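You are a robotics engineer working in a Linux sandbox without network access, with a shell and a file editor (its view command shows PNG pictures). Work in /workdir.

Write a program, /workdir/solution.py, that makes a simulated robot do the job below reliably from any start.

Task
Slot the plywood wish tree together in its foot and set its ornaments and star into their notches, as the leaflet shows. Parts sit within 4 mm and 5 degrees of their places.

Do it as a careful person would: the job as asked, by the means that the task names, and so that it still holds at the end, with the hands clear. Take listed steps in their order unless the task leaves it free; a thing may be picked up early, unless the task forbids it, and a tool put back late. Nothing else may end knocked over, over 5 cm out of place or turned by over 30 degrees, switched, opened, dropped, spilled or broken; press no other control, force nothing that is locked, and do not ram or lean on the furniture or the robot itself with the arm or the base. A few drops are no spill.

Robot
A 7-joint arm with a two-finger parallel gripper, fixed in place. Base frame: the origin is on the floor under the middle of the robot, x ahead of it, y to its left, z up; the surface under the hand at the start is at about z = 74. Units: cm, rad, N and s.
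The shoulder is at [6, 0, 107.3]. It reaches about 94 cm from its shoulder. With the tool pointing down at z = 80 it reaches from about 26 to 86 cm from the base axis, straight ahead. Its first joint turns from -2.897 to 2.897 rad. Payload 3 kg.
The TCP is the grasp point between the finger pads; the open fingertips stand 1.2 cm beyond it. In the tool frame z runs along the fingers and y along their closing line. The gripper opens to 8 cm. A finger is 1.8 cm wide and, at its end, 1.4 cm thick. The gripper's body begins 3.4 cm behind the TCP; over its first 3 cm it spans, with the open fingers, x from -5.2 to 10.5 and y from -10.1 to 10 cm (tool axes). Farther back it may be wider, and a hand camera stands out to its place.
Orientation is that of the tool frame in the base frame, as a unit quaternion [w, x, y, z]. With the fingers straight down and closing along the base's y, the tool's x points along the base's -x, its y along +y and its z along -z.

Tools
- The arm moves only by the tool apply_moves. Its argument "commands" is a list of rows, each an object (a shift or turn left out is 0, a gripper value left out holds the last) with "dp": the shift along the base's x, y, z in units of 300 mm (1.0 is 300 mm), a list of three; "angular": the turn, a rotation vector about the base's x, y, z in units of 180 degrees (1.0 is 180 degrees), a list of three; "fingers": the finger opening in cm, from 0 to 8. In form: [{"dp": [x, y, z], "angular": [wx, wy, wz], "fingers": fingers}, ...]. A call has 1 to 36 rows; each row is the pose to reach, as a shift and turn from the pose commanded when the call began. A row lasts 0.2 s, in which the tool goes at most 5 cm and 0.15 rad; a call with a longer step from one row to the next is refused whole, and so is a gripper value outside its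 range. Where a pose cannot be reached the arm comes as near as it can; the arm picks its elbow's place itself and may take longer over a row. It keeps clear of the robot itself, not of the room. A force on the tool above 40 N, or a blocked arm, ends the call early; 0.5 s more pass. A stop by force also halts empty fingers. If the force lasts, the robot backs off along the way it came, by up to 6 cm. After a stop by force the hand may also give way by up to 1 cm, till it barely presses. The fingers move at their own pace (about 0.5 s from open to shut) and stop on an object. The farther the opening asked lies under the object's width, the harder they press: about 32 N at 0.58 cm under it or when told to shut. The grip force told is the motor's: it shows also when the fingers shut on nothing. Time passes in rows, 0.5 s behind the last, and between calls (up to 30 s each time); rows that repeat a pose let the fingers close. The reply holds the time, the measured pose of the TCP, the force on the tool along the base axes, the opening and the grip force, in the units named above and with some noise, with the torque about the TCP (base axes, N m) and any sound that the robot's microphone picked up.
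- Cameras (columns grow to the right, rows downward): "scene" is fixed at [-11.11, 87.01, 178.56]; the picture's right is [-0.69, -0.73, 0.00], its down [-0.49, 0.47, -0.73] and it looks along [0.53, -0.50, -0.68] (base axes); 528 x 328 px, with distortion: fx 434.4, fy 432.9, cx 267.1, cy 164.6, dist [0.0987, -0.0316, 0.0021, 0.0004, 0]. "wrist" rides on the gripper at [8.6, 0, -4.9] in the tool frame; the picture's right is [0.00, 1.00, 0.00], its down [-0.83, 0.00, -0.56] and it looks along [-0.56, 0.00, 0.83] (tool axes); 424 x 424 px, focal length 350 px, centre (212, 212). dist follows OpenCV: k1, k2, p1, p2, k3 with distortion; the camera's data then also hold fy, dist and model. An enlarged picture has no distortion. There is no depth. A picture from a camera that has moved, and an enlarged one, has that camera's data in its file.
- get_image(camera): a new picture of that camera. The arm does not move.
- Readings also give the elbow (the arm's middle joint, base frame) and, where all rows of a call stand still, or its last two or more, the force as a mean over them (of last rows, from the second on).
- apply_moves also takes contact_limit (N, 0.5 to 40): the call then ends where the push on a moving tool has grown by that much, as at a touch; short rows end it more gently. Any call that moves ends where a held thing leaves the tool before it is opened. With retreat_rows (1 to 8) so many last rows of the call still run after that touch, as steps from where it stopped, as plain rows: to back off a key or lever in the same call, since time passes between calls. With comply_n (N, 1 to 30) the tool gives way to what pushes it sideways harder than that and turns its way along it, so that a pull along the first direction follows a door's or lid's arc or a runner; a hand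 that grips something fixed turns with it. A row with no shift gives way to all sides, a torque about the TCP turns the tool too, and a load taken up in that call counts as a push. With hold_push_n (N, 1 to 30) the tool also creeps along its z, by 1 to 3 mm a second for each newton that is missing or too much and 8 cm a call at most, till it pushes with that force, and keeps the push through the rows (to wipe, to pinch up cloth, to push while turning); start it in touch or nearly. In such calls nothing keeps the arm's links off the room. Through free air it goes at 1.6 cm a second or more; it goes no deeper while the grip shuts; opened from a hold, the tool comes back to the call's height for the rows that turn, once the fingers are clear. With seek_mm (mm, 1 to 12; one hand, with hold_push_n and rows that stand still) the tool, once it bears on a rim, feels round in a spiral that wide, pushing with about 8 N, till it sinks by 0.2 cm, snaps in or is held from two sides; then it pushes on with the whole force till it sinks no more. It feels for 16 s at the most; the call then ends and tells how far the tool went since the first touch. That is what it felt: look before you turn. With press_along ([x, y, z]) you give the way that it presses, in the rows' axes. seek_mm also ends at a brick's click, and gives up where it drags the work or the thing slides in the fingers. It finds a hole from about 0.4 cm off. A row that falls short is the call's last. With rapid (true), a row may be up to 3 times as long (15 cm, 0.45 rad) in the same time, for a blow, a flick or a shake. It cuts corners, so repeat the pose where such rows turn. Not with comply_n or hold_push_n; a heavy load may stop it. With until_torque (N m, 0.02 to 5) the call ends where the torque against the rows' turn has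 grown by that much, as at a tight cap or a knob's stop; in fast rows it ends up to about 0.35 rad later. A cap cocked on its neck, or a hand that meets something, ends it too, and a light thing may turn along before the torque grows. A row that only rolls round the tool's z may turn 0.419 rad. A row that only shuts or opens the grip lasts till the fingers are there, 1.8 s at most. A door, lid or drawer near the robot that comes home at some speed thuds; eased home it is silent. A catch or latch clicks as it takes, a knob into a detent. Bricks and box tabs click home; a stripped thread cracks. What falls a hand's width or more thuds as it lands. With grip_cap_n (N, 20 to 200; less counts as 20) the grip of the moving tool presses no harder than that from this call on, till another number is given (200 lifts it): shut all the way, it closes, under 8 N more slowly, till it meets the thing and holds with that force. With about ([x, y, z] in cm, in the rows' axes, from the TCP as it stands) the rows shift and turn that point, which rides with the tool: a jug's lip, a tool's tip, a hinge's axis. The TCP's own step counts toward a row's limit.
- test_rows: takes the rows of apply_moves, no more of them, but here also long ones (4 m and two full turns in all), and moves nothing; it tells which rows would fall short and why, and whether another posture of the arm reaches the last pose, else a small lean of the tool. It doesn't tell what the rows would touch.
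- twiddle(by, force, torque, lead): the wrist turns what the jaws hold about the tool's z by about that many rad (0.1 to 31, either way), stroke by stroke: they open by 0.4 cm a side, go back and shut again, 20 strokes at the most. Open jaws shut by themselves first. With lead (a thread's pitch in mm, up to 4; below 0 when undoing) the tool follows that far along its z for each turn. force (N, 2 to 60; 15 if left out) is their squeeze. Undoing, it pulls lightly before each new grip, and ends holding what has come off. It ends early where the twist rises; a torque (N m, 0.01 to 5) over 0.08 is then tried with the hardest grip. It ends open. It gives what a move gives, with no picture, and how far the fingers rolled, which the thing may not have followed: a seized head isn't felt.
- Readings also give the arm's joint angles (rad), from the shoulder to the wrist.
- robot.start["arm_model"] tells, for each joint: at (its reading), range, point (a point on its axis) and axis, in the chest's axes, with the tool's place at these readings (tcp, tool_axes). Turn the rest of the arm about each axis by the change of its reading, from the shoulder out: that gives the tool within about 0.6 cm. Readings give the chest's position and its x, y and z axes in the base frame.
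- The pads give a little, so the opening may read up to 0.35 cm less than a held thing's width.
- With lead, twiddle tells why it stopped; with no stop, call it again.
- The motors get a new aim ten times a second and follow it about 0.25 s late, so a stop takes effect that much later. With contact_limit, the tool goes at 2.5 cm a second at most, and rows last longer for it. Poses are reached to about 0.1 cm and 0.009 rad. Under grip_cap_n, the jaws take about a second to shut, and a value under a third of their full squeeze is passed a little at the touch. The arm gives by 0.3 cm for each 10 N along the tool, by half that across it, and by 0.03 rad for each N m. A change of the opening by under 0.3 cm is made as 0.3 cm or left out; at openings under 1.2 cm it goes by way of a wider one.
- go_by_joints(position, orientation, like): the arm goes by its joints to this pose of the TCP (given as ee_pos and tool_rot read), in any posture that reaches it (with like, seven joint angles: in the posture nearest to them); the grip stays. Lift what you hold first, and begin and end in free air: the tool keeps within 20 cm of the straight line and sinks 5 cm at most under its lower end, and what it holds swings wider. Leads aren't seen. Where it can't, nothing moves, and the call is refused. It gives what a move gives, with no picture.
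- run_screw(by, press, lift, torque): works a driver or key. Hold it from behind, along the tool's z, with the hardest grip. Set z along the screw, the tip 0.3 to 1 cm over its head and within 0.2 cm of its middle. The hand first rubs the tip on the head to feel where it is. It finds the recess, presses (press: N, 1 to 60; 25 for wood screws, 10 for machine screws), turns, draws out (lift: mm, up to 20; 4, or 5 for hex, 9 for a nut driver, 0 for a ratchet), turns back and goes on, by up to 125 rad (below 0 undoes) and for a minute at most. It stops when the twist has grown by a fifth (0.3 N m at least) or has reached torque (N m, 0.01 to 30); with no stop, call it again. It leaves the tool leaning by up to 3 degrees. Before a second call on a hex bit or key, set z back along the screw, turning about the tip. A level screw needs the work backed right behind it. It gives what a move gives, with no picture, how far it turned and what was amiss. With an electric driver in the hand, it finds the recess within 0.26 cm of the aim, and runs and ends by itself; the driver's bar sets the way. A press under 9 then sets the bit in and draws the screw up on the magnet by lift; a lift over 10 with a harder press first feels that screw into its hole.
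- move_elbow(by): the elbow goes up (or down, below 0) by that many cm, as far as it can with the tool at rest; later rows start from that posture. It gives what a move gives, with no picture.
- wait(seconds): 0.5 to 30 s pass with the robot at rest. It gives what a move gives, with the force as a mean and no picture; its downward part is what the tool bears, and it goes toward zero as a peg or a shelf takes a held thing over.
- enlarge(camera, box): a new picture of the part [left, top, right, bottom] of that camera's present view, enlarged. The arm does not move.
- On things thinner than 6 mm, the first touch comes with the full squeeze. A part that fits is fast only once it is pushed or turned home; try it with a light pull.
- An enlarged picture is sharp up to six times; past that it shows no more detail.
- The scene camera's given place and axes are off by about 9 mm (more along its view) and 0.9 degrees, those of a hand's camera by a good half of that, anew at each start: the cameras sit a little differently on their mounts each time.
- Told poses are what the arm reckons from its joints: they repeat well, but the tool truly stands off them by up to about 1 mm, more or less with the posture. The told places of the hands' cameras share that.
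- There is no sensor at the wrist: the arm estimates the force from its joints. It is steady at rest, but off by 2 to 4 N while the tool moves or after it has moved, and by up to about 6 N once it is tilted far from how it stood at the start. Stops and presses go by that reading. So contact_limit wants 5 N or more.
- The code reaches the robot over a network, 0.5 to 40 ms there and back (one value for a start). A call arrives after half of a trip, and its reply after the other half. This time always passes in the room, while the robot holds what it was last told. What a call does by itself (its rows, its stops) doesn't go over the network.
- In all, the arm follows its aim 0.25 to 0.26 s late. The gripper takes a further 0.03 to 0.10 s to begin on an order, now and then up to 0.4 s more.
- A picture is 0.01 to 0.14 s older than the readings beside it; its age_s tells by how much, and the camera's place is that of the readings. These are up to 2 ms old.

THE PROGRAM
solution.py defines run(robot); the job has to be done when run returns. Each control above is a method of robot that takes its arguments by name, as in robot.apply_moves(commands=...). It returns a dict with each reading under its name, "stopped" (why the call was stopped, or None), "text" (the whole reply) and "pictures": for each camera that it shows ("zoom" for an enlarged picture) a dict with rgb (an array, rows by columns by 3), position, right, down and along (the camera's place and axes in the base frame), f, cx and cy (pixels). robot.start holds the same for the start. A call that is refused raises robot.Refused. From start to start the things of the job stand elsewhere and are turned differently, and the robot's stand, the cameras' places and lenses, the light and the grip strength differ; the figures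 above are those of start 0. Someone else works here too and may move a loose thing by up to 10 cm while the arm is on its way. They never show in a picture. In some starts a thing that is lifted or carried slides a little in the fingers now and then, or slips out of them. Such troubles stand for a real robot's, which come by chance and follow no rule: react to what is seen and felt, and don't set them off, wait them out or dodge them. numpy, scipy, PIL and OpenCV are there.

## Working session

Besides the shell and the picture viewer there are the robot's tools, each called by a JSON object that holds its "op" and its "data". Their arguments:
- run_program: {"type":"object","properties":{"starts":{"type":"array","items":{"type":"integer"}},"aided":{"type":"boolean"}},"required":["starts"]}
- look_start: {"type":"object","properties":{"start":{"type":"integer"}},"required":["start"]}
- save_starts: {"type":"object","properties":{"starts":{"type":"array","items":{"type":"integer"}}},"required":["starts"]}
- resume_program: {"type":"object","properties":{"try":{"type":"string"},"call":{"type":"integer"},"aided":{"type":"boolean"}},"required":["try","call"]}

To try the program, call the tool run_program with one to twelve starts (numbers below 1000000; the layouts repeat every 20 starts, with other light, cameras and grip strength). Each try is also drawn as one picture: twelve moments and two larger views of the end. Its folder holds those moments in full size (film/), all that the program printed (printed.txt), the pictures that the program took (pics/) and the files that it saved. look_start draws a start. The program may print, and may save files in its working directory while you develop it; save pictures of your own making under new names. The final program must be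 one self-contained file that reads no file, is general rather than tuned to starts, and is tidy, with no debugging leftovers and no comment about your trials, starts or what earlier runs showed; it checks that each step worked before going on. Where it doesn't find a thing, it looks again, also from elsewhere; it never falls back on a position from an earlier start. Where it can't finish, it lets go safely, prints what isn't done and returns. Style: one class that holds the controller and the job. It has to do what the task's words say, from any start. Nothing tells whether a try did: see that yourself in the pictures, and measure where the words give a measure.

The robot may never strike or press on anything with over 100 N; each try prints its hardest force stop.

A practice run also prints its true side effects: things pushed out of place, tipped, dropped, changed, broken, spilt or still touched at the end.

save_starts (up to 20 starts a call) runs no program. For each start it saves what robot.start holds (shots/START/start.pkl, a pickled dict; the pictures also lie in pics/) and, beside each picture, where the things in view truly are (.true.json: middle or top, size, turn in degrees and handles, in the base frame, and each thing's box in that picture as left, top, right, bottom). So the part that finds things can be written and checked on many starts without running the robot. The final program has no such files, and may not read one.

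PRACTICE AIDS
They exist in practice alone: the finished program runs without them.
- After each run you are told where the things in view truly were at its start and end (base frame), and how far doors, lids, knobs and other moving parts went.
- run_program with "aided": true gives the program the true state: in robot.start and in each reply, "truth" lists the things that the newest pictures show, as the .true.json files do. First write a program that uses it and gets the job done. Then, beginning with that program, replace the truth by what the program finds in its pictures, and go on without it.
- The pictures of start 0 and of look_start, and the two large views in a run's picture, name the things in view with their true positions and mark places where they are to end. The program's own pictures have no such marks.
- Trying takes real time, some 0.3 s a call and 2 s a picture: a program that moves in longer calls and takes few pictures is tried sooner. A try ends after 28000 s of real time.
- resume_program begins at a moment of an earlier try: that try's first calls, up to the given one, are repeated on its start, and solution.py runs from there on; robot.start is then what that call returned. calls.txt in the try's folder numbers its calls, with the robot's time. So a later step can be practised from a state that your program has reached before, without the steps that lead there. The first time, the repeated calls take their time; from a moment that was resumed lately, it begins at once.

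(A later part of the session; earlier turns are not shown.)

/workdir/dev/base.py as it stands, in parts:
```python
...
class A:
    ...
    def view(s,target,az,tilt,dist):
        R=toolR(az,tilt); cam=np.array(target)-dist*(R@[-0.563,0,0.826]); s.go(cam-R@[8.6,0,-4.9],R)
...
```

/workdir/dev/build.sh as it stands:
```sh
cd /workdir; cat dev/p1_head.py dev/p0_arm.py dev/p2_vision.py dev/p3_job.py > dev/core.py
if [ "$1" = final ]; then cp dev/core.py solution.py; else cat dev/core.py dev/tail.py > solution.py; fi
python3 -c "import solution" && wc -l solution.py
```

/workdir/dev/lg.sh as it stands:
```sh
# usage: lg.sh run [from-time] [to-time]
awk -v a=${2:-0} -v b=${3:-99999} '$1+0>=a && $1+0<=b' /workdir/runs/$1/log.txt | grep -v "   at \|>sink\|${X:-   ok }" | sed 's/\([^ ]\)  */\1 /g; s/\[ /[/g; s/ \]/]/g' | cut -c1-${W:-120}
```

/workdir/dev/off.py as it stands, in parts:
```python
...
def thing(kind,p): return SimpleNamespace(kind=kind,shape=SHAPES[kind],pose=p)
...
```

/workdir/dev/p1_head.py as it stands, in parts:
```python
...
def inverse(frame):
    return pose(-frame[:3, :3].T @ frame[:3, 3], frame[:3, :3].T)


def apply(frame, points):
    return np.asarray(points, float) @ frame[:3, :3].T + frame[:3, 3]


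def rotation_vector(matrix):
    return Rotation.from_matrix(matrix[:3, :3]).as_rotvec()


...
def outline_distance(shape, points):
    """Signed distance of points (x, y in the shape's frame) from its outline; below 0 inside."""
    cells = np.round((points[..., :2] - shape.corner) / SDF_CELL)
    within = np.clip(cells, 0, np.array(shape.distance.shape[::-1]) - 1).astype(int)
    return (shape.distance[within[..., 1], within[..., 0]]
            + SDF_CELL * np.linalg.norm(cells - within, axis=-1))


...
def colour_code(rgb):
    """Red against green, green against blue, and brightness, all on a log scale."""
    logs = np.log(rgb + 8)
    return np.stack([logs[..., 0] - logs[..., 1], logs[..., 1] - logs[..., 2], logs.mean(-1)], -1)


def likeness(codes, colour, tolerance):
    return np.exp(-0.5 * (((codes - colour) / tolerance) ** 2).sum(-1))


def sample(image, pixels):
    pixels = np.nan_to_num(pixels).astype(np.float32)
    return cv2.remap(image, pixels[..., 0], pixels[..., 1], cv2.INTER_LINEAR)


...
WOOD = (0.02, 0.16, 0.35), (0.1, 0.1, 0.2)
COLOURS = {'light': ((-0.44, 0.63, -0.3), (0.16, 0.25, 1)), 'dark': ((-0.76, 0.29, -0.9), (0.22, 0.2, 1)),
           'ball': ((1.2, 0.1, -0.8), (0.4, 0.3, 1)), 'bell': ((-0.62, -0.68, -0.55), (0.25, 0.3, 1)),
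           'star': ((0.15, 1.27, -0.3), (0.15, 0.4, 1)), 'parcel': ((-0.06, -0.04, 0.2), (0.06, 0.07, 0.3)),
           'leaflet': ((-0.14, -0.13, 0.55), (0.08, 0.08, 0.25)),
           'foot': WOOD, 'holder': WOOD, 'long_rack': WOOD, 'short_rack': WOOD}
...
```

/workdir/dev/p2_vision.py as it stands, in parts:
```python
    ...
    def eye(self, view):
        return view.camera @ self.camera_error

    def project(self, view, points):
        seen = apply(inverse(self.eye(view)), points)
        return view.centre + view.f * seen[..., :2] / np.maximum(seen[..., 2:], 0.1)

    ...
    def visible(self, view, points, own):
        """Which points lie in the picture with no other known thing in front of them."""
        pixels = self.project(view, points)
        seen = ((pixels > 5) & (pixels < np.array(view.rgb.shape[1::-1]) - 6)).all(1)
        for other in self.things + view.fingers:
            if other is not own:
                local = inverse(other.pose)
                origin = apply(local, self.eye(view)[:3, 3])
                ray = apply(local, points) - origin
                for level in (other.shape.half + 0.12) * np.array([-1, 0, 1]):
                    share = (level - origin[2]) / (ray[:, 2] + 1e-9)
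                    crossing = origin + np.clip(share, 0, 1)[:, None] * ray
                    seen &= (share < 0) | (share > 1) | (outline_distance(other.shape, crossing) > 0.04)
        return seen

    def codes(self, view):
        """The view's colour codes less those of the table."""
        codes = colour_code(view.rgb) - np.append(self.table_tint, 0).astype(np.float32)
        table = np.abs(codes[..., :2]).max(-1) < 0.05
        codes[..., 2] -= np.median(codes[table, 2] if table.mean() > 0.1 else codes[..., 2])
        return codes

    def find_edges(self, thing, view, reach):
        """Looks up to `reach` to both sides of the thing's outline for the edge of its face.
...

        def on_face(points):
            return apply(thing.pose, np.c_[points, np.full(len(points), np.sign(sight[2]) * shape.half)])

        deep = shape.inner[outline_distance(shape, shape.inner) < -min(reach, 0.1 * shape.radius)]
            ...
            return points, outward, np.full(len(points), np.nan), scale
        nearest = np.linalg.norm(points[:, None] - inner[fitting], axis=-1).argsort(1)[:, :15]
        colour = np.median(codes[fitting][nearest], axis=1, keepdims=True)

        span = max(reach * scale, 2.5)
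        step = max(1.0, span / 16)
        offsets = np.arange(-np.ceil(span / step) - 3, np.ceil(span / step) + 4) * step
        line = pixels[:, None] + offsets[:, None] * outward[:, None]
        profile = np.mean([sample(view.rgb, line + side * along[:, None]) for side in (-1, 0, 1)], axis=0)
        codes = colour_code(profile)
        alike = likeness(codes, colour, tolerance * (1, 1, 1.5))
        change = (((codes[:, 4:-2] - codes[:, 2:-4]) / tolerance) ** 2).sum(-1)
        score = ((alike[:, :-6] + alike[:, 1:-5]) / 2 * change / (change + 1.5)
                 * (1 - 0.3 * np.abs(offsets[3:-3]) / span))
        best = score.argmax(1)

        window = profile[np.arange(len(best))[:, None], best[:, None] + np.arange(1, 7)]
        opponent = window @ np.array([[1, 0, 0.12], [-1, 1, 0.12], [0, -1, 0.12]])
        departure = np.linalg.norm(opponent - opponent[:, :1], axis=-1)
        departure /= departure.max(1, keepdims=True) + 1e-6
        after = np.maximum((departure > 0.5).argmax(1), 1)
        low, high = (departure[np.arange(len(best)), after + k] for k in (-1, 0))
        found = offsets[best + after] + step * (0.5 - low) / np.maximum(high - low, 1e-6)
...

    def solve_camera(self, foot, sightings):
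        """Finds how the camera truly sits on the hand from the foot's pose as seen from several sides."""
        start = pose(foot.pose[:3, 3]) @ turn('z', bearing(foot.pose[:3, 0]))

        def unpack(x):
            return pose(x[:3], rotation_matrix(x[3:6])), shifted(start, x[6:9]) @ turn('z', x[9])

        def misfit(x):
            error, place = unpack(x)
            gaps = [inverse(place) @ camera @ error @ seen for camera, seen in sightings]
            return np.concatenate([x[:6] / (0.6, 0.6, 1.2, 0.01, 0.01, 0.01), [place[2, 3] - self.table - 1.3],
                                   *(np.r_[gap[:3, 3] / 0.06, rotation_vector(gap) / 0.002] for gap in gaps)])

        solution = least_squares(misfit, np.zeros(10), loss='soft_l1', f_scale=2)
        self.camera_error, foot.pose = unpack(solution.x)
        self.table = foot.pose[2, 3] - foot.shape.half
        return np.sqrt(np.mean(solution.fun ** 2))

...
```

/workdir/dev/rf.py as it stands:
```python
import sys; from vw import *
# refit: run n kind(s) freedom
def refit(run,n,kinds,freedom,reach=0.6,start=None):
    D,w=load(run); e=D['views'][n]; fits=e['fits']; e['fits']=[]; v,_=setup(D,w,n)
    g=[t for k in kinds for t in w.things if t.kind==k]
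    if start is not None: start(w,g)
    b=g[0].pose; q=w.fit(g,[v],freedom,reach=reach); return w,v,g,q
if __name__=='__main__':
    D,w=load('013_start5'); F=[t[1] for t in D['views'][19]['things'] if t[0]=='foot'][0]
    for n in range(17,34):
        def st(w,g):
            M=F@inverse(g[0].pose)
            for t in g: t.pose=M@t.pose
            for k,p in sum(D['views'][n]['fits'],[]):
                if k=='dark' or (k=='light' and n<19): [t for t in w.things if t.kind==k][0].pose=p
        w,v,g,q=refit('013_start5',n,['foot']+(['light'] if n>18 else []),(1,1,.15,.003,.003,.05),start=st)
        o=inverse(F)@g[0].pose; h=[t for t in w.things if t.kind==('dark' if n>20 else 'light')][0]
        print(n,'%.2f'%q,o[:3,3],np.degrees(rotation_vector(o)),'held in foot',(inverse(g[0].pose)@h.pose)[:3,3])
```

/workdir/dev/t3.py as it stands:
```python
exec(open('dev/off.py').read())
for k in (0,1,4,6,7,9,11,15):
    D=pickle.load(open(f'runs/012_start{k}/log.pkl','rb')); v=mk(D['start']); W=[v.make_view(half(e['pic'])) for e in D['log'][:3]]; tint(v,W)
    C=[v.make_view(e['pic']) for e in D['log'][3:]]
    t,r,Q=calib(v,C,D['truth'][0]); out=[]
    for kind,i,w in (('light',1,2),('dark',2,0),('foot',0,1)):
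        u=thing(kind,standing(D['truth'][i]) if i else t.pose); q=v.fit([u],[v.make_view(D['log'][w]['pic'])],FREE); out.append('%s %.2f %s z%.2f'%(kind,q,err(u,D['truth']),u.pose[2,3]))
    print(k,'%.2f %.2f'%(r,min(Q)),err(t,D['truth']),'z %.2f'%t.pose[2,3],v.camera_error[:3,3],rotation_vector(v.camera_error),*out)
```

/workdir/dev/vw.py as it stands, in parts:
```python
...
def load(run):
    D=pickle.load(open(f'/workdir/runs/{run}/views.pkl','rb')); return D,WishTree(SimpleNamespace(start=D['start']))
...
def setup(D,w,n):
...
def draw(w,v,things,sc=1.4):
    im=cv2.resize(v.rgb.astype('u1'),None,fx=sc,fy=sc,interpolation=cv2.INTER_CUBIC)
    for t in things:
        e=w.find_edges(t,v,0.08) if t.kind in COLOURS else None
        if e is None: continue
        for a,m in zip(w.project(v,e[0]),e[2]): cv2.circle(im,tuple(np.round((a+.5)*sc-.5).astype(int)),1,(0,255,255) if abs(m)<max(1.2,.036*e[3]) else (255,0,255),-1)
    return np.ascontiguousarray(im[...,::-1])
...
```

{"op": "run_program", "data": {"starts": [5,3,16]}}

```text
start 5: the program ran to its end; ended at 285 s after 222 calls; force stops 0; side effects: none; picture: runs/017_start5/film.png
truly, at the start (base frame, cm): tree foot middle [71.7, 12.2, 75.3], turned 150.0 degrees; light green tree panel middle [72.1, 40.8, 83.1], turned -101.0 degrees; dark green tree panel middle [69.9, -17.5, 84.9], turned -124.0 degrees; ball ornament middle [51.1, 36.5, 76.9], turned -97.0 degrees; bell ornament middle [50.3, 29.9, 76.9], turned -97.0 degrees; parcel ornament middle [49.4, 23.4, 76.9], turned -97.0 degrees; parcel ornament middle [51.5, 11.8, 76.9], turned -88.0 degrees; star ornament middle [51.7, 5.2, 77.4], turned -88.0 degrees; ball ornament middle [51.9, -1.4, 76.9], turned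 -88.0 degrees; bell ornament middle [52.2, -8.0, 76.9], turned -88.0 degrees; ornament holder middle [51.8, 1.9, 74.8], turned -88.0 degrees; panel holder middle [69.9, -17.5, 75.2], turned -124.0 degrees
truly, at the end (base frame, cm): tree foot middle [71.9, 12.6, 75.3], turned 136.0 degrees; light green tree panel middle [72.0, 12.5, 83.3], turned -44.0 degrees; dark green tree panel middle [71.9, 12.5, 85.2], turned -134.0 degrees; ball ornament middle [51.1, 36.5, 76.9], turned -97.0 degrees; bell ornament middle [65.5, 6.0, 80.5], turned -44.0 degrees; parcel ornament middle [49.4, 23.4, 76.9], turned -97.0 degrees; parcel ornament middle [51.5, 11.8, 76.9], turned -88.0 degrees; star ornament middle [51.7, 5.2, 77.4], turned -88.0 degrees; ball ornament middle [65.4, 18.9, 80.5], turned -134.0 degrees; bell ornament middle [52.2, -8.0, 76.9], turned -88.0 degrees; leaflet middle [93.8, 18.0, 87.3], turned -91.0 degrees; ornament holder middle [51.8, 1.9, 74.8], turned -88.0 degrees; ornament holder middle [50.3, 29.9, 74.8], turned -97.0 degrees; panel holder middle [72.1, 40.8, 75.2], turned -101.0 degrees; panel holder middle [69.9, -17.5, 75.2], turned -124.0 degrees
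light: 0.2 mm and 0.1 degrees off its seat, 0.95
dark: 1.0 mm and 0.2 degrees off its seat, 0.95
bell: 0.8 mm and 0.1 degrees off its seat, 0.96
ball: 1.7 mm and 0.4 degrees off its seat, 0.98
RuntimeError: stopped in row 20: the held thing left the tool; the commanded pose is now the measured one

start 3: the program ran to its end; ended at 263 s after 233 calls; force stops 0; side effects: wt dark is still touched; picture: runs/017_start3/film.png
truly, at the start (base frame, cm): tree foot middle [70.3, 11.6, 75.3], turned -179.0 degrees; light green tree panel middle [65.8, 37.7, 83.1], turned -87.0 degrees; dark green tree panel middle [66.6, -11.5, 84.9], turned -93.0 degrees; ball ornament middle [55.8, 47.7, 76.9], turned -120.0 degrees; bell ornament middle [52.5, 42.0, 76.9], turned -120.0 degrees; parcel ornament middle [49.2, 36.3, 76.9], turned -120.0 degrees; parcel ornament middle [53.1, 18.6, 76.9], turned -101.0 degrees; star ornament middle [51.8, 12.1, 77.4], turned -101.0 degrees; ball ornament middle [50.5, 5.6, 76.9], turned -101.0 degrees; bell ornament middle [49.2, -0.8, 76.9], turned -101.0 degrees; panel holder middle [66.6, -11.5, 75.2], turned -93.0 degrees; ornament holder middle [51.2, 8.9, 74.8], turned -101.0 degrees
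truly, at the end (base frame, cm): tree foot middle [70.2, 11.6, 75.3], turned -179.0 degrees; light green tree panel middle [70.0, 11.6, 83.4], turned 1.0 degrees; dark green tree panel middle [69.8, 11.6, 88.0], turned -89.0 degrees; ball ornament middle [55.8, 47.7, 76.9], turned -120.0 degrees; bell ornament middle [52.5, 42.0, 76.9], turned -120.0 degrees; parcel ornament middle [49.2, 36.3, 76.9], turned -120.0 degrees; parcel ornament middle [53.1, 18.6, 76.9], turned -101.0 degrees; star ornament middle [51.8, 12.1, 77.4], turned -101.0 degrees; ball ornament middle [50.5, 5.6, 76.9], turned -101.0 degrees; bell ornament middle [49.2, -0.8, 76.9], turned -101.0 degrees; leaflet middle [92.3, 21.1, 87.3], turned -100.0 degrees; ornament holder middle [51.2, 8.9, 74.8], turned -101.0 degrees; panel holder middle [66.6, -11.5, 75.2], turned -93.0 degrees; panel holder middle [65.8, 37.7, 75.2], turned -87.0 degrees; ornament holder middle [52.5, 42.0, 74.8], turned -120.0 degrees
light: 1.4 mm and 0.4 degrees off its seat, 0.94
RuntimeError: the dark does not go in

start 16: the program ran to its end; ended at 354 s after 267 calls; force stops 0; side effects: wt ball0 is still touched; picture: runs/017_start16/film.png
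truly, at the start (base frame, cm): tree foot middle [64.8, 9.6, 75.3], turned 178.0 degrees; light green tree panel middle [64.2, 41.9, 83.1], turned -122.0 degrees; dark green tree panel middle [80.8, -12.9, 84.9], turned -91.0 degrees; ball ornament middle [42.8, 34.4, 76.9], turned -97.0 degrees; bell ornament middle [42.0, 27.9, 76.9], turned -97.0 degrees; parcel ornament middle [41.1, 21.3, 76.9], turned -97.0 degrees; parcel ornament middle [51.8, 9.4, 76.9], turned -106.0 degrees; star ornament middle [50.0, 3.0, 77.4], turned -106.0 degrees; ball ornament middle [48.2, -3.4, 76.9], turned -106.0 degrees; bell ornament middle [46.4, -9.7, 76.9], turned -106.0 degrees; ornament holder middle [49.1, -0.2, 74.8], turned -106.0 degrees; ornament holder middle [42.0, 27.9, 74.8], turned -97.0 degrees
truly, at the end (base frame, cm): tree foot middle [66.4, 9.3, 75.3], turned -86.0 degrees; light green tree panel middle [66.4, 9.4, 83.3], turned 94.0 degrees; dark green tree panel middle [66.5, 9.4, 85.1], turned 4.0 degrees; ball ornament middle [42.8, 34.1, 79.3], turned -97.0 degrees; bell ornament middle [75.6, 10.0, 80.5], turned -86.0 degrees; parcel ornament middle [41.1, 21.3, 76.9], turned -97.0 degrees; parcel ornament middle [51.7, 9.4, 76.9], turned -106.0 degrees; star ornament middle [49.9, 3.0, 77.4], turned -106.0 degrees; ball ornament middle [67.0, 0.2, 80.5], turned 4.0 degrees; bell ornament middle [57.3, 8.8, 80.5], turned -87.0 degrees; ornament holder middle [42.0, 27.8, 74.8], turned -97.0 degrees; panel holder middle [64.2, 41.9, 75.2], turned -122.0 degrees; ornament holder middle [49.0, -0.1, 74.8], turned -106.0 degrees
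light: 1.1 mm and 0.2 degrees off its seat, 0.94
dark: 2.0 mm and 0.4 degrees off its seat, 0.89
bell: 0.4 mm and 0.3 degrees off its seat, 0.95
ball: 2.1 mm and 0.4 degrees off its seat, 0.98
bell: 2.5 mm and 0.8 degrees off its seat, 0.95
RuntimeError: the ball cannot be set in as it is held
```

```bash
cd /workdir; sh dev/lg.sh 017_start5 200; tail -4 runs/017_start5/log.txt | cut -c1-200; echo; sh dev/lg.sh 017_start3 60 ; echo;  sh dev/lg.sh 017_start16 50 | grep -v '>enter\|>insp\|>place'
```

```text
 204 <sink x -0.01 z -0.01 yaw 0.006 h 0.72 aim [0. 0.]
 204 fit bell v44 0.23 [67.01 4.38 78.69] d0.86 r23.5
 204 fit bell v45 0.87 [66.95 4.28 77.77] d0.47 r4.8
 204 fit bell v45 0.87 [66.95 4.28 77.77] d0.49 r13.2
 204 fit bell v45 0.87 [66.95 4.28 77.77] d0.50 r11.6
 204 fit bell v45 0.87 [66.95 4.28 77.77] d0.37 r21.7
 204 fit bell v45 0.87 [66.95 4.28 77.77] d0.40 r25.0
 204 fit bell v45 0.88 [66.95 4.28 77.77] d0.42 r24.1
 204 fit bell v45 0.87 [66.95 4.28 77.77] d0.67 r12.5
 204 fit bell v45 0.88 [66.95 4.28 77.77] d0.69 r17.4
 204 fit bell v45 0.87 [66.95 4.28 77.77] d0.68 r16.4
 204 fit bell v45 0.87 [66.95 4.28 77.77] d0.50 r4.8
 204 fit bell v45 0.87 [66.95 4.28 77.77] d0.51 r13.2
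 204 fit bell v45 0.87 [66.95 4.28 77.77] d0.49 r11.6
 204 fit bell v45 0.87 [66.95 4.28 77.77] d0.43 r21.7
 204 fit bell v45 0.87 [66.95 4.28 77.77] d0.45 r25.0
 204 fit bell v45 0.88 [66.95 4.28 77.77] d0.43 r24.1
 204 fit bell v45 0.87 [66.95 4.28 77.77] d0.59 r12.5
 204 fit bell v45 0.88 [66.95 4.28 77.77] d0.61 r17.4
 204 fit bell v45 0.87 [66.95 4.28 77.77] d0.58 r16.4
 204 fit bell v45 0.88 [66.95 4.28 77.77] d1.25 r13.1
 204 fit bell v45 0.89 [66.95 4.28 77.77] d1.23 r21.3
 204 fit bell v45 0.88 [66.95 4.28 77.77] d1.24 r24.8
 204 fit bell v45 0.88 [66.95 4.28 77.77] d1.22 r23.9
 204 fit bell v45 0.87 [66.95 4.28 77.77] d1.24 r12.5
 204 fit bell v45 0.88 [66.95 4.28 77.77] d1.24 r17.4
 204 fit bell v45 0.88 [66.95 4.28 77.77] d1.22 r16.4
 210 >inspect 1.03
 216 >pick ball w1.0/18 
 227 >place ball
 230 fit foot+ v51 0.70 [71.62 12.39 75.24] d0.05 r0.2
 230 >enter ball 3.30 -0.50
 248 <sink x -0.03 z 0.07 yaw 0.003 h -0.32 aim [0. 0.]
 253 >inspect -0.54
 258 >turn_tree -2.09
 286 !! turn_tree stopped in row 20: the held thing left the tool; the commanded pose is now the measured one
 282     at [71.68 12.17 94.43] e [ 0.   -0.22  0.11] F [-0.4, -3.1, -0.5] w 0.0 q [ 0.62  0.55 -0.51  1.71  0.31  0.96 -1.49] stopped in row 20: the held thing left the tool; the commanded pose is no
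 283     at [71.67 12.21 94.43] e [-0.01  0.04  0.  ] F [-0.2, 0.2, -0.9] w 4.0 
 286     at [71.69 12.19 98.38] e [ 0.03 -0.   -0.05] F [1.2, -0.7, -0.3] w 4.0 q [ 0.63  0.5  -0.52  1.68  0.27  1.03 -1.47] 
 286   !! turn_tree stopped in row 20: the held thing left the tool; the commanded pose is now the measured one

  65 >enter light 2.70 -0.50
  70 <sink x -0.10 z 0.05 yaw -0.008 h 1.62 aim [0. 0.]
  79 <sink x 0.10 z 0.13 yaw 0.000 h 1.62 aim [0. 0.]
  94 <sink x 0.06 z 0.10 yaw 0.003 h -0.00 aim [0. 0.]
  98 >inspect 1.60
 102 >pick dark w2.2/-0 
 113 >place dark
 118 >enter dark 17.70 15.90
 126 <sink x 0.10 z 0.07 yaw 0.003 h 15.89 aim [0. 0.]
 131 >enter dark 8.50 6.70
 139 <sink x -0.01 z 0.02 yaw -0.005 h 6.74 aim [0. 0.]
 142 >enter dark 2.70 -0.50
 142 fit foot+ v33 0.63 [70.07 11.6 75.26] d0.13 r0.0
 147 <sink x -0.01 z 0.00 yaw 0.002 h 1.61 aim [0. 0.]
 149 fit foot+ v35 0.65 [70.05 11.59 75.24] d0.03 r0.0
 154 <sink x -0.08 z 0.02 yaw 0.002 h 1.61 aim [-0. -0.04]
 156 fit foot+ v37 0.62 [70.04 11.6 75.23] d0.01 r0.0
 162 <sink x 0.03 z -0.04 yaw -0.006 h 1.62 aim [0. 0.04]
 164 fit foot+ v39 0.64 [70.01 11.62 75.25] d0.04 r0.0
 169 <sink x -0.01 z -0.10 yaw 0.002 h 1.61 aim [0. 0.06]
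 171 fit foot+ v41 0.64 [70.01 11.58 75.26] d0.04 r0.0
 177 <sink x -0.06 z -0.07 yaw 0.001 h 1.60 aim [0. 0.06]
 179 fit foot+ v43 0.64 [70.02 11.61 75.26] d0.03 r0.0
 184 <sink x -0.05 z -0.05 yaw -0.007 h 1.62 aim [0. 0.06]
 186 fit foot+ v45 0.65 [70.01 11.6 75.27] d0.02 r0.0
 191 <sink x -0.07 z -0.04 yaw 0.001 h 1.60 aim [0. 0.06]
 193 fit foot+ v47 0.60 [69.99 11.61 75.24] d0.04 r0.0
 198 <sink x -0.03 z -0.05 yaw 0.000 h 1.63 aim [0. 0.06]
 200 fit foot+ v49 0.63 [70.01 11.61 75.26] d0.03 r0.0
 206 <sink x 0.02 z -0.06 yaw 0.000 h 1.61 aim [0. 0.06]
 208 fit foot+ v51 0.65 [69.99 11.62 75.26] d0.03 r0.0
 214 <sink x -0.06 z -0.06 yaw -0.001 h 1.60 aim [0. 0.06]
 216 fit foot+ v53 0.63 [69.99 11.6 75.29] d0.04 r0.0
 223 <sink x -0.05 z -0.07 yaw -0.009 h 1.56 aim [-0. 0.06]
 225 fit foot+ v55 0.62 [69.98 11.6 75.26] d0.03 r0.0
 230 <sink x -0.07 z -0.07 yaw -0.000 h 1.60 aim [-0. 0.06]
 232 fit foot+ v57 0.64 [69.99 11.61 75.26] d0.01 r0.0
 238 <sink x -0.02 z -0.03 yaw -0.001 h 1.61 aim [-0. 0.06]
 240 fit foot+ v59 0.63 [70. 11.6 75.28] d0.02 r0.0
 245 <sink x -0.05 z -0.06 yaw -0.001 h 1.57 aim [0. 0.08]
 247 fit foot+ v61 0.60 [70. 11.6 75.23] d0.04 r0.0
 254 <sink x 0.03 z -0.10 yaw -0.001 h 1.61 aim [0. 0.08]
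 256 fit foot+ v63 0.59 [70. 11.62 75.27] d0.04 r0.0
 261 <sink x -0.02 z -0.07 yaw -0.001 h 1.57 aim [0. 0.08]
 263 !! enter the dark does not go in
 263 !! place the dark does not go in

  76 <sink x -0.12 z -0.15 yaw -0.005 h 1.61 aim [0. 0.]
  90 <sink x -0.11 z -0.14 yaw -0.005 h 0.01 aim [0. 0.]
  99 >pick dark w2.2/-0 
 124 <sink x 0.13 z 0.05 yaw -0.001 h 15.89 aim [0. 0.]
 137 <sink x 0.10 z 0.04 yaw -0.000 h 6.70 aim [0. 0.]
 153 <sink x 0.04 z 0.02 yaw -0.001 h -0.03 aim [0. 0.]
 163 >pick bell w3.1/30 
 180 fit bell v37 0.99 [41.99 28.05 77.12] d0.29 r2.5
 191 fit foot+ v38 0.63 [64.84 9.63 75.37] d0.13 r0.1
 191 fit foot+ v40 0.58 [64.87 9.57 75.3] d0.09 r0.6
 208 <sink x -0.11 z 0.01 yaw -0.004 h -0.24 aim [0. 0.]
 219 >pick ball w1.0/18 
 232 fit ball v45 0.92 [48.21 -3.3 77.08] d0.13 r3.0
 236 fit foot+ v46 0.64 [64.78 9.49 75.39] d0.12 r0.3
 236 fit foot+ v48 0.69 [64.78 9.5 75.39] d0.01 r0.4
 253 <sink x 0.01 z -0.01 yaw 0.002 h -0.22 aim [0. 0.]
 264 >turn_tree 1.83
 272 fit foot+ v52 0.59 [64.72 9.52 75.48] d0.24 r0.2
 294 fit foot+ v53 0.62 [66.49 9.22 75.38] d0.41 r9.8
 294 <turn_tree 1.0
 294 >pick bell w0.8/18 
 308 fit bell v55 0.92 [46.39 -9.63 77.01] d0.10 r2.7
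 330 <sink x 0.06 z -0.01 yaw -0.003 h -0.15 aim [0. 0.]
 341 fit bell v61 0.95 [57.37 8.79 78.26] d0.27 r0.5
 341 >pick ball w1.0/19 
 354 fit ball v63 0.92 [42.83 33.74 77.09] d0.34 r9.9
 354 !! place the ball cannot be set in as it is held
```

```bash
cd /workdir; awk '$1>=177 && $1<=193' runs/017_start3/log.txt | sed 's/  */ /g' | cut -c1-100; awk '$1>=65 && $1<=82' runs/017_start3/log.txt | sed 's/  */ /g' | cut -c1-100;  awk '$1>=258 && $1<=283' runs/017_start5/log.txt | sed 's/  */ /g' | cut -c1-100;  python3 dev/vw.py x 017_start3:46 017_start3:63 017_start16:63 017_start16:53
```

```text
 177 at [70.08 11.8 96.04] e [ 0.09 -0.02 0.17] F [-0.6, -0.7, 1.1] w 2.16 
 177 <sink x -0.06 z -0.07 yaw 0.001 h 1.60 aim [0. 0.06]
 179 at [70.05 11.79 97.29] e [ 0.06 -0.03 0.01] F [-1.1, -1.3, -3.7] w 2.16 
 179 ok dark v43 0.85 [70.02 11.58 77.79] d0.00 r0.0
 179 fit foot+ v43 0.64 [70.02 11.61 75.26] d0.03 r0.0
 179 >sink 2.70 -0.50
 180 at [69.97 11.85 97.14] e [ 0.03 0.01 -0.01] F [-0.5, 1.5, -1.7] w 2.16 
 182 at [69.95 11.79 96.34] e [ 0.01 -0.05 -0.01] F [1.8, -1.5, -2.3] w 2.16 
 183 at [70. 11.82 96.12] e [ 0.06 -0.02 0.02] F [0.6, -0.2, -2.1] w 2.16 
 184 at [70.03 11.82 96.07] e [ 0.09 -0.02 0.22] F [1.0, 0.1, 1.0] w 2.16 
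 184 <sink x -0.05 z -0.05 yaw -0.007 h 1.62 aim [0. 0.06]
 186 at [69.97 11.82 97.22] e [ 0.03 -0.02 -0.01] F [1.0, 1.5, -2.2] w 2.16 
 186 ok dark v45 0.84 [69.97 11.58 77.74] d0.01 r0.1
 186 fit foot+ v45 0.65 [70.01 11.6 75.27] d0.02 r0.0
 186 >sink 2.70 -0.50
 187 at [69.98 11.79 97.14] e [ 0.03 -0.04 -0.02] F [-0.3, 0.6, -2.8] w 2.16 
 189 at [69.99 11.83 96.3 ] e [ 0.04 -0. -0.06] F [-0.4, 0.7, -2.2] w 2.16 
 190 at [70. 11.85 96.08] e [ 0.05 0.02 -0.03] F [2.3, 0.4, -1.5] w 2.16 
 191 at [70.03 11.84 96.05] e [0.08 0.01 0.19] F [0.9, -1.3, 1.7] w 2.16 
 191 <sink x -0.07 z -0.04 yaw 0.001 h 1.60 aim [0. 0.06]
 193 at [69.96 11.78 97.24] e [ 0.01 -0.05 -0.02] F [1.2, -0.9, -2.0] w 2.16 
 193 ok dark v47 0.81 [69.94 11.69 77.72] d0.01 r0.1
 193 fit foot+ v47 0.60 [69.99 11.61 75.24] d0.04 r0.0
 193 >sink 2.70 -0.50
 65 at [70.22 11.45 92.34] e [ 0. -0.02 -0.03] F [0.5, -0.4, -1.6] w 7.48 q [-0.58 0.64 0.82 1.81 -0
 65 ok light v15 0.99 [70.23 11.68 78.11] d0.03 r0.2
 65 ok foot v15 0.99 [70.26 11.6 75.28] d0.05 r0.1
 65 >enter light 2.70 -0.50
 65 ok light v17 0.99 [70.23 11.68 78.11] d0.00 r0.0
 65 ok foot v17 0.99 [70.26 11.6 75.28] d0.01 r0.1
 65 >sink 2.70 -0.50
 67 at [70.23 11.47 91.9 ] e [-0.02 -0.02 -0.04] F [1.4, -1.3, -1.4] w 7.48 
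 68 at [70.21 11.47 91.09] e [-0.04 -0.02 -0.05] F [-0.1, -1.5, -2.6] w 7.48 
 69 at [70.2 11.46 90.88] e [-0.05 -0.03 -0.01] F [2.2, 0.1, -2.7] w 7.48 
 70 at [70.21 11.46 90.83] e [-0.04 -0.03 0.19] F [-0.5, 0.5, 1.2] w 7.48 
 70 <sink x -0.10 z 0.05 yaw -0.008 h 1.62 aim [0. 0.]
 72 at [70.21 11.48 92.01] e [-0.04 -0.01 -0.01] F [1.0, 0.1, -3.0] w 7.48 
 72 ok light v19 0.99 [70.12 11.59 77.75] d0.01 r0.2
 72 ok foot v19 1.00 [70.25 11.62 75.27] d0.03 r0.0
 72 >sink 2.70 -0.50
 74 at [70.39 11.45 91.94] e [ 0. -0.04 0.01] F [1.3, 0.5, -0.6] w 7.48 
 75 at [70.37 11.44 91.14] e [-0.02 -0.05 0.01] F [0.9, 0.8, -2.2] w 7.48 
 76 at [70.38 11.44 90.89] e [-0.01 -0.05 0.01] F [0.9, -0.9, -2.9] w 7.48 
 78 at [70.39 11.45 90.82] e [ 0. -0.04 0.19] F [-0.2, -1.1, 0.5] w 7.48 
 79 at [70.4 11.47 90.82] e [ 0.01 -0.02 0.44] F [-1.4, -1.2, 4.4] w 7.48 
 79 <sink x 0.10 z 0.13 yaw 0.000 h 1.62 aim [0. 0.]
 80 at [70.4 11.49 91.72] e [ 0.01 0. -0.04] F [1.4, -0.3, -5.0] w 7.48 
 80 ok light v21 0.99 [70.31 11.59 77.49] d0.00 r0.1
 80 ok foot v21 1.00 [70.24 11.63 75.27] d0.01 r0.0
 80 >sink 2.70 -0.50
 82 at [70.4 11.48 91.9 ] e [ 0.08 -0.03 -0.04] F [0.9, 0.7, -3.6] w 7.48 
 258 at [57.63 8.69 99.48] e [ 0.03 -0.03 -0.05] F [0.6, -0.7, -0.6] w 7.99 q [ 0.72 -0.09 -0.56 2.4
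 258 ok foot+ v55 0.91 [71.69 12.33 75.2 ] d0.08 r0.5
 258 ok foot v55 0.93 [71.66 12.37 75.2 ] d0.05 r0.2
 258 ok light v55 0.94 [71.73 12.35 74.92] d0.03 r0.2
 258 ok dark v55 0.93 [71.76 12.39 74.87] d0.01 r0.1
 258 ok ball v56 0.98 [63.71 16.96 78.36] d0.14 r0.3
 258 >turn_tree -2.09
 272 at [71.81 12.34 98.37] e [-0.01 -0.02 0.02] F [-0.4, -0.4, -2.2] w 4.0 q [ 0.45 0.47 -0.3 1.67 
 272 ok foot+ v57 0.80 [71.68 12.39 75.18] d0.04 r0.5
 274 at [71.64 12.37 97.37] e [-0.03 -0.02 0.05] F [-0.6, -1.3, 0.7] w 4.0 
 275 at [71.68 12.37 94.34] e [-0.01 -0.02 0.02] F [1.6, -0.5, -0.3] w 4.0 
 277 at [71.68 12.37 94.34] e [-0.01 -0.02 0.02] F [1.5, -0.5, -0.2] w 2.18 
 282 at [71.68 12.17 94.43] e [ 0. -0.22 0.11] F [-0.4, -3.1, -0.5] w 0.0 q [ 0.62 0.55 -0.51 1.71 0
 283 at [71.67 12.21 94.43] e [-0.01 0.04 0. ] F [-0.2, 0.2, -0.9] w 4.0 
```

View /workdir/dev/m.png

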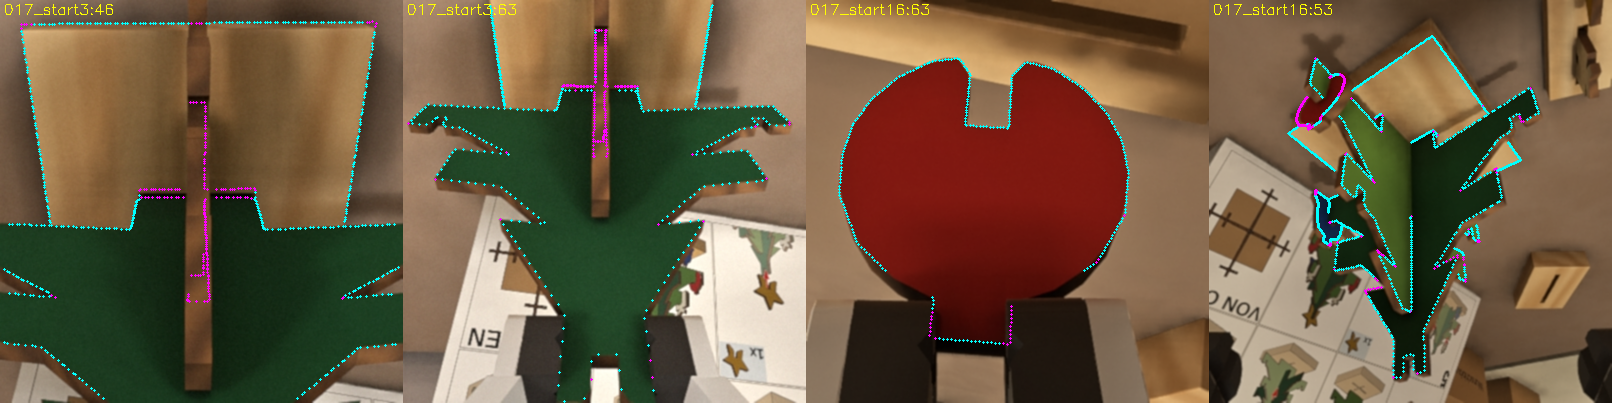

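```bash
cd /workdir/dev; cat > z.py <<'E'
from vw import *
# z.py run n x0 y0 x1 y1 scale
run,n=sys.argv[1],int(sys.argv[2]); x0,y0,x1,y1,sc=map(int,sys.argv[3:8])
D,w=load(run); v,f=setup(D,w,n); f=f or [t for t in w.things if t.kind=='foot']
raw=cv2.resize(D['views'][n]['pic']['rgb'],None,fx=sc,fy=sc,interpolation=cv2.INTER_NEAREST)[...,::-1]
im=draw(w,v,f,sc); c=lambda i:i[y0*sc:y1*sc,x0*sc:x1*sc]
cv2.imwrite('m.png',np.vstack([c(raw),c(im)]) if x1-x0>y1-y0 else np.hstack([c(raw),c(im)]))
E
python3 z.py 017_start3 46 10 10 230 50 5; python3 - <<'E'
from vw import *
D,w=load('017_start3'); v,f=setup(D,w,46); print(v.rgb.shape,v.f)
for x in (80,300):
  print(v.rgb[16:36,x].astype(int).tolist()); print(v.rgb[192:208,x//4+140].astype(int).tolist())
E
```

```text
(424, 424, 3) 595.2
[[110, 91, 77], [109, 90, 76], [107, 89, 76], [105, 88, 75], [103, 86, 72], [100, 83, 69], [98, 82, 66], [101, 82, 64], [115, 89, 67], [130, 99, 70], [136, 100, 67], [138, 99, 64], [142, 102, 66], [148, 107, 68], [160, 118, 75], [177, 134, 87], [190, 146, 96], [191, 147, 97], [188, 146, 96], [187, 145, 96]]
[[101, 75, 42], [100, 74, 42], [99, 74, 44], [98, 73, 44], [97, 72, 42], [97, 72, 41], [95, 70, 40], [94, 70, 40], [94, 69, 41], [89, 65, 40], [73, 54, 33], [46, 33, 18], [17, 10, 3], [5, 5, 1], [9, 15, 7], [16, 26, 15]]
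[[55, 40, 28], [55, 40, 28], [55, 41, 28], [54, 41, 28], [54, 40, 27], [56, 39, 26], [64, 44, 27], [79, 56, 35], [91, 66, 42], [97, 70, 44], [102, 74, 46], [106, 76, 48], [111, 80, 49], [118, 85, 51], [132, 97, 60], [141, 105, 68], [140, 105, 68], [137, 102, 64], [135, 101, 63], [134, 99, 62]]
[[94, 61, 37], [94, 61, 36], [95, 61, 37], [97, 64, 39], [99, 65, 40], [98, 64, 39], [99, 63, 38], [100, 64, 39], [101, 67, 41], [101, 66, 39], [103, 66, 38], [104, 67, 40], [106, 69, 41], [107, 70, 42], [107, 70, 42], [107, 69, 40]]
```

View /workdir/dev/m.png

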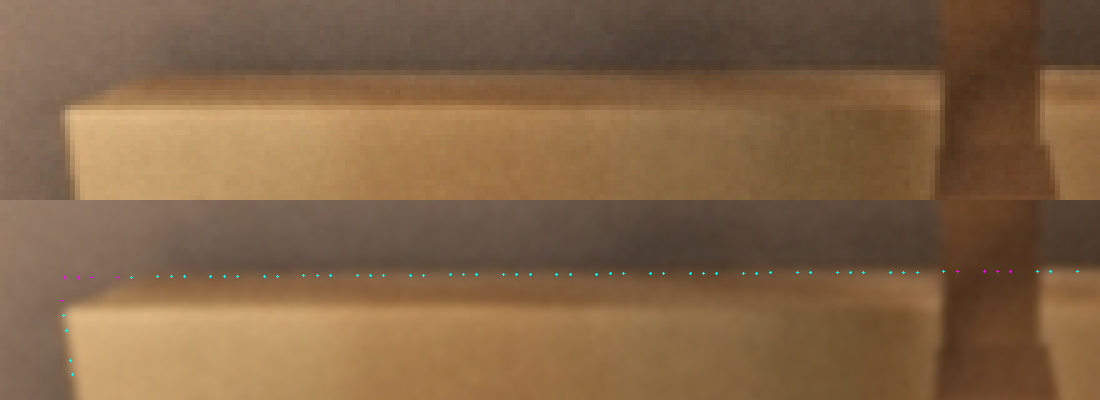

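```bash
cd /workdir/dev; python3 - <<'E'
s=open('p2_vision.py').read()
a=s.index("        for other in self.things + view.fingers:"); b=s.index("    def codes(")
s=s[:a]+'''        for other in self.things + view.fingers:
            local = inverse(other.pose)
            origin = apply(local, self.eye(view)[:3, 3])
            ray = apply(local, points) - origin
            passing = np.linalg.norm(np.cross(ray, other.shape.centre - origin), axis=1)
            if other is not own and (passing < (other.shape.radius + 1) * np.linalg.norm(ray, axis=1)).any():
                faces = (other.shape.half + 0.12) * np.array([[-1], [1]])
                enter, leave = np.clip((faces - origin[2]) / (ray[:, 2] + 1e-9), 0, 1)
                within = origin + np.linspace(enter, leave, 7)[..., None] * ray
                seen &= (enter == leave) | (outline_distance(other.shape, within) > 0.04).all(0)
        return seen

'''+s[b:]
s=s.replace('''        def on_face(points):
            return apply(thing.pose, np.c_[points, np.full(len(points), np.sign(sight[2]) * shape.half)])
''','''        def on_face(points, side=np.sign(sight[2])):
            return apply(thing.pose, np.c_[points, np.full(len(points), side * shape.half)])
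''')
s=s.replace('''        profile = np.mean([sample(view.rgb, line + side * along[:, None]) for side in (-1, 0, 1)], axis=0)
        codes = colour_code(profile)
        alike = likeness(codes, colour, tolerance * (1, 1, 1.5))
        change = (((codes[:, 4:-2] - codes[:, 2:-4]) / tolerance) ** 2).sum(-1)
        score = ((alike[:, :-6] + alike[:, 1:-5]) / 2 * change / (change + 1.5)
                 * (1 - 0.3 * np.abs(offsets[3:-3]) / span))
''','''
        def scan(line):
            profile = np.mean([sample(view.rgb, line + side * along[:, None]) for side in (-1, 0, 1)], axis=0)
            codes = colour_code(profile)
            change = (((codes[:, 4:-2] - codes[:, 2:-4]) / tolerance) ** 2).sum(-1)
            return profile, likeness(codes, colour, tolerance * (1, 1, 1.5)), change / (change + 1.5)

        profile, alike, sharp = scan(line)
        score = (alike[:, :-6] + alike[:, 1:-5]) / 2 * sharp * (1 - 0.3 * np.abs(offsets[3:-3]) / span)
        if COLOURS[thing.kind] is WOOD:
            # A block's side wall looks like its top, so the top's edge needs the wall's edge behind it.
            wall = ((self.project(view, on_face(rim, -np.sign(sight[2]))) - pixels) * outward).sum(1)
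            behind = scan(line + (wall[:, None] * outward)[:, None])[2]
            score *= np.where(((wall > 1) & (wall < 2 * span + 2))[:, None], behind, 1)
''')
s=s.replace('''    def solve_camera(''','''    def in_sight(self, thing, view):
        edges = self.find_edges(thing, view, 0.1)
        return edges is not None and len(edges[0]) > 0.2 * min(300, len(thing.shape.rim))

    def solve_camera(''')
open('p2_vision.py','w').write(s)
E
sh build.sh; cat > rf2.py <<'E'
from rf import *
for run,ns,ref in (('017_start3',(27,29,31,33,34,46,63,64),24),('017_start16',(38,40,41,46,48,52,53),35)):
    D,w=load(run); F=[t[1] for t in D['views'][14]['things'] if t[0]=='foot'][0]; print(F[:3,3])
    for n in ns:
        def st(w,g):
            M=F@inverse(g[0].pose)
            for t in g: t.pose=M@t.pose
        w,v,g,q=refit(run,n,['foot'],(1,1,.1,.002,.002,.05),0.5,start=st)
        o=inverse(F)@g[0].pose
        print(n,'%.2f'%q,o[:3,3],np.degrees(rotation_vector(o))[2].round(2),w.in_sight(g[0],v))
E
python3 rf2.py; cd ..; python3 dev/t3.py | cut -c1-60
```

```text
1174 solution.py
[70.22 11.61 75.25]
27 1.00 [-0.07  0.01  0.13] -0.04 True
29 1.00 [-0.07  0.    0.12] 0.03 True
31 0.98 [-0.03 -0.01  0.05] 0.07 True
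33 1.00 [ 0.01 -0.    0.02] 0.06 True
34 0.82 [ 0.02 -0.01  0.01] -0.03 True
46 0.81 [-0.01 -0.01  0.01] -0.02 True
63 1.00 [0.02 0.02 0.03] 0.02 True
64 0.76 [-0.01  0.02  0.  ] -0.02 True
[64.88  9.58 75.2 ]
38 0.97 [-0.02  0.    0.02] -0.79 False
40 0.66 [0.01 0.01 0.08] 0.08 True
41 0.89 [0.05 0.03 0.04] 0.05 True
46 0.00 [ 0. -0.  0.] 0.0 False
48 0.00 [0. 0. 0.] -0.0 False
52 0.93 [0.01 0.01 0.02] 0.01 True
53 0.33 [ 0.04 -0.36  0.01] 5.61 True
0 0.40 0.98 -0.05,-0.13,-0.2 z 75.26 [-0.551  0.321 -0.144] 
1 0.39 0.98 0.02,-0.08,0.4 z 75.16 [ 0.43  -0.076  0.242] [ 
4 0.54 0.93 0.13,-0.17,-0.2 z 75.11 [ 0.549 -0.512 -0.228] [
6 0.79 0.98 -0.03,-0.14,-0.4 z 75.19 [-0.153  0.766 -1.7  ] 
7 0.75 0.97 -0.11,0.00,-0.3 z 75.29 [-0.049  0.19   1.386] [
9 0.40 1.00 -0.09,0.15,0.3 z 75.19 [-0.005  0.33   0.306] [-
11 0.41 0.99 -0.07,0.03,-0.3 z 75.22 [-0.157 -0.011  0.067] 
15 0.31 0.98 0.11,0.03,-0.0 z 75.21 [ 0.088  0.1   -0.594] [
```

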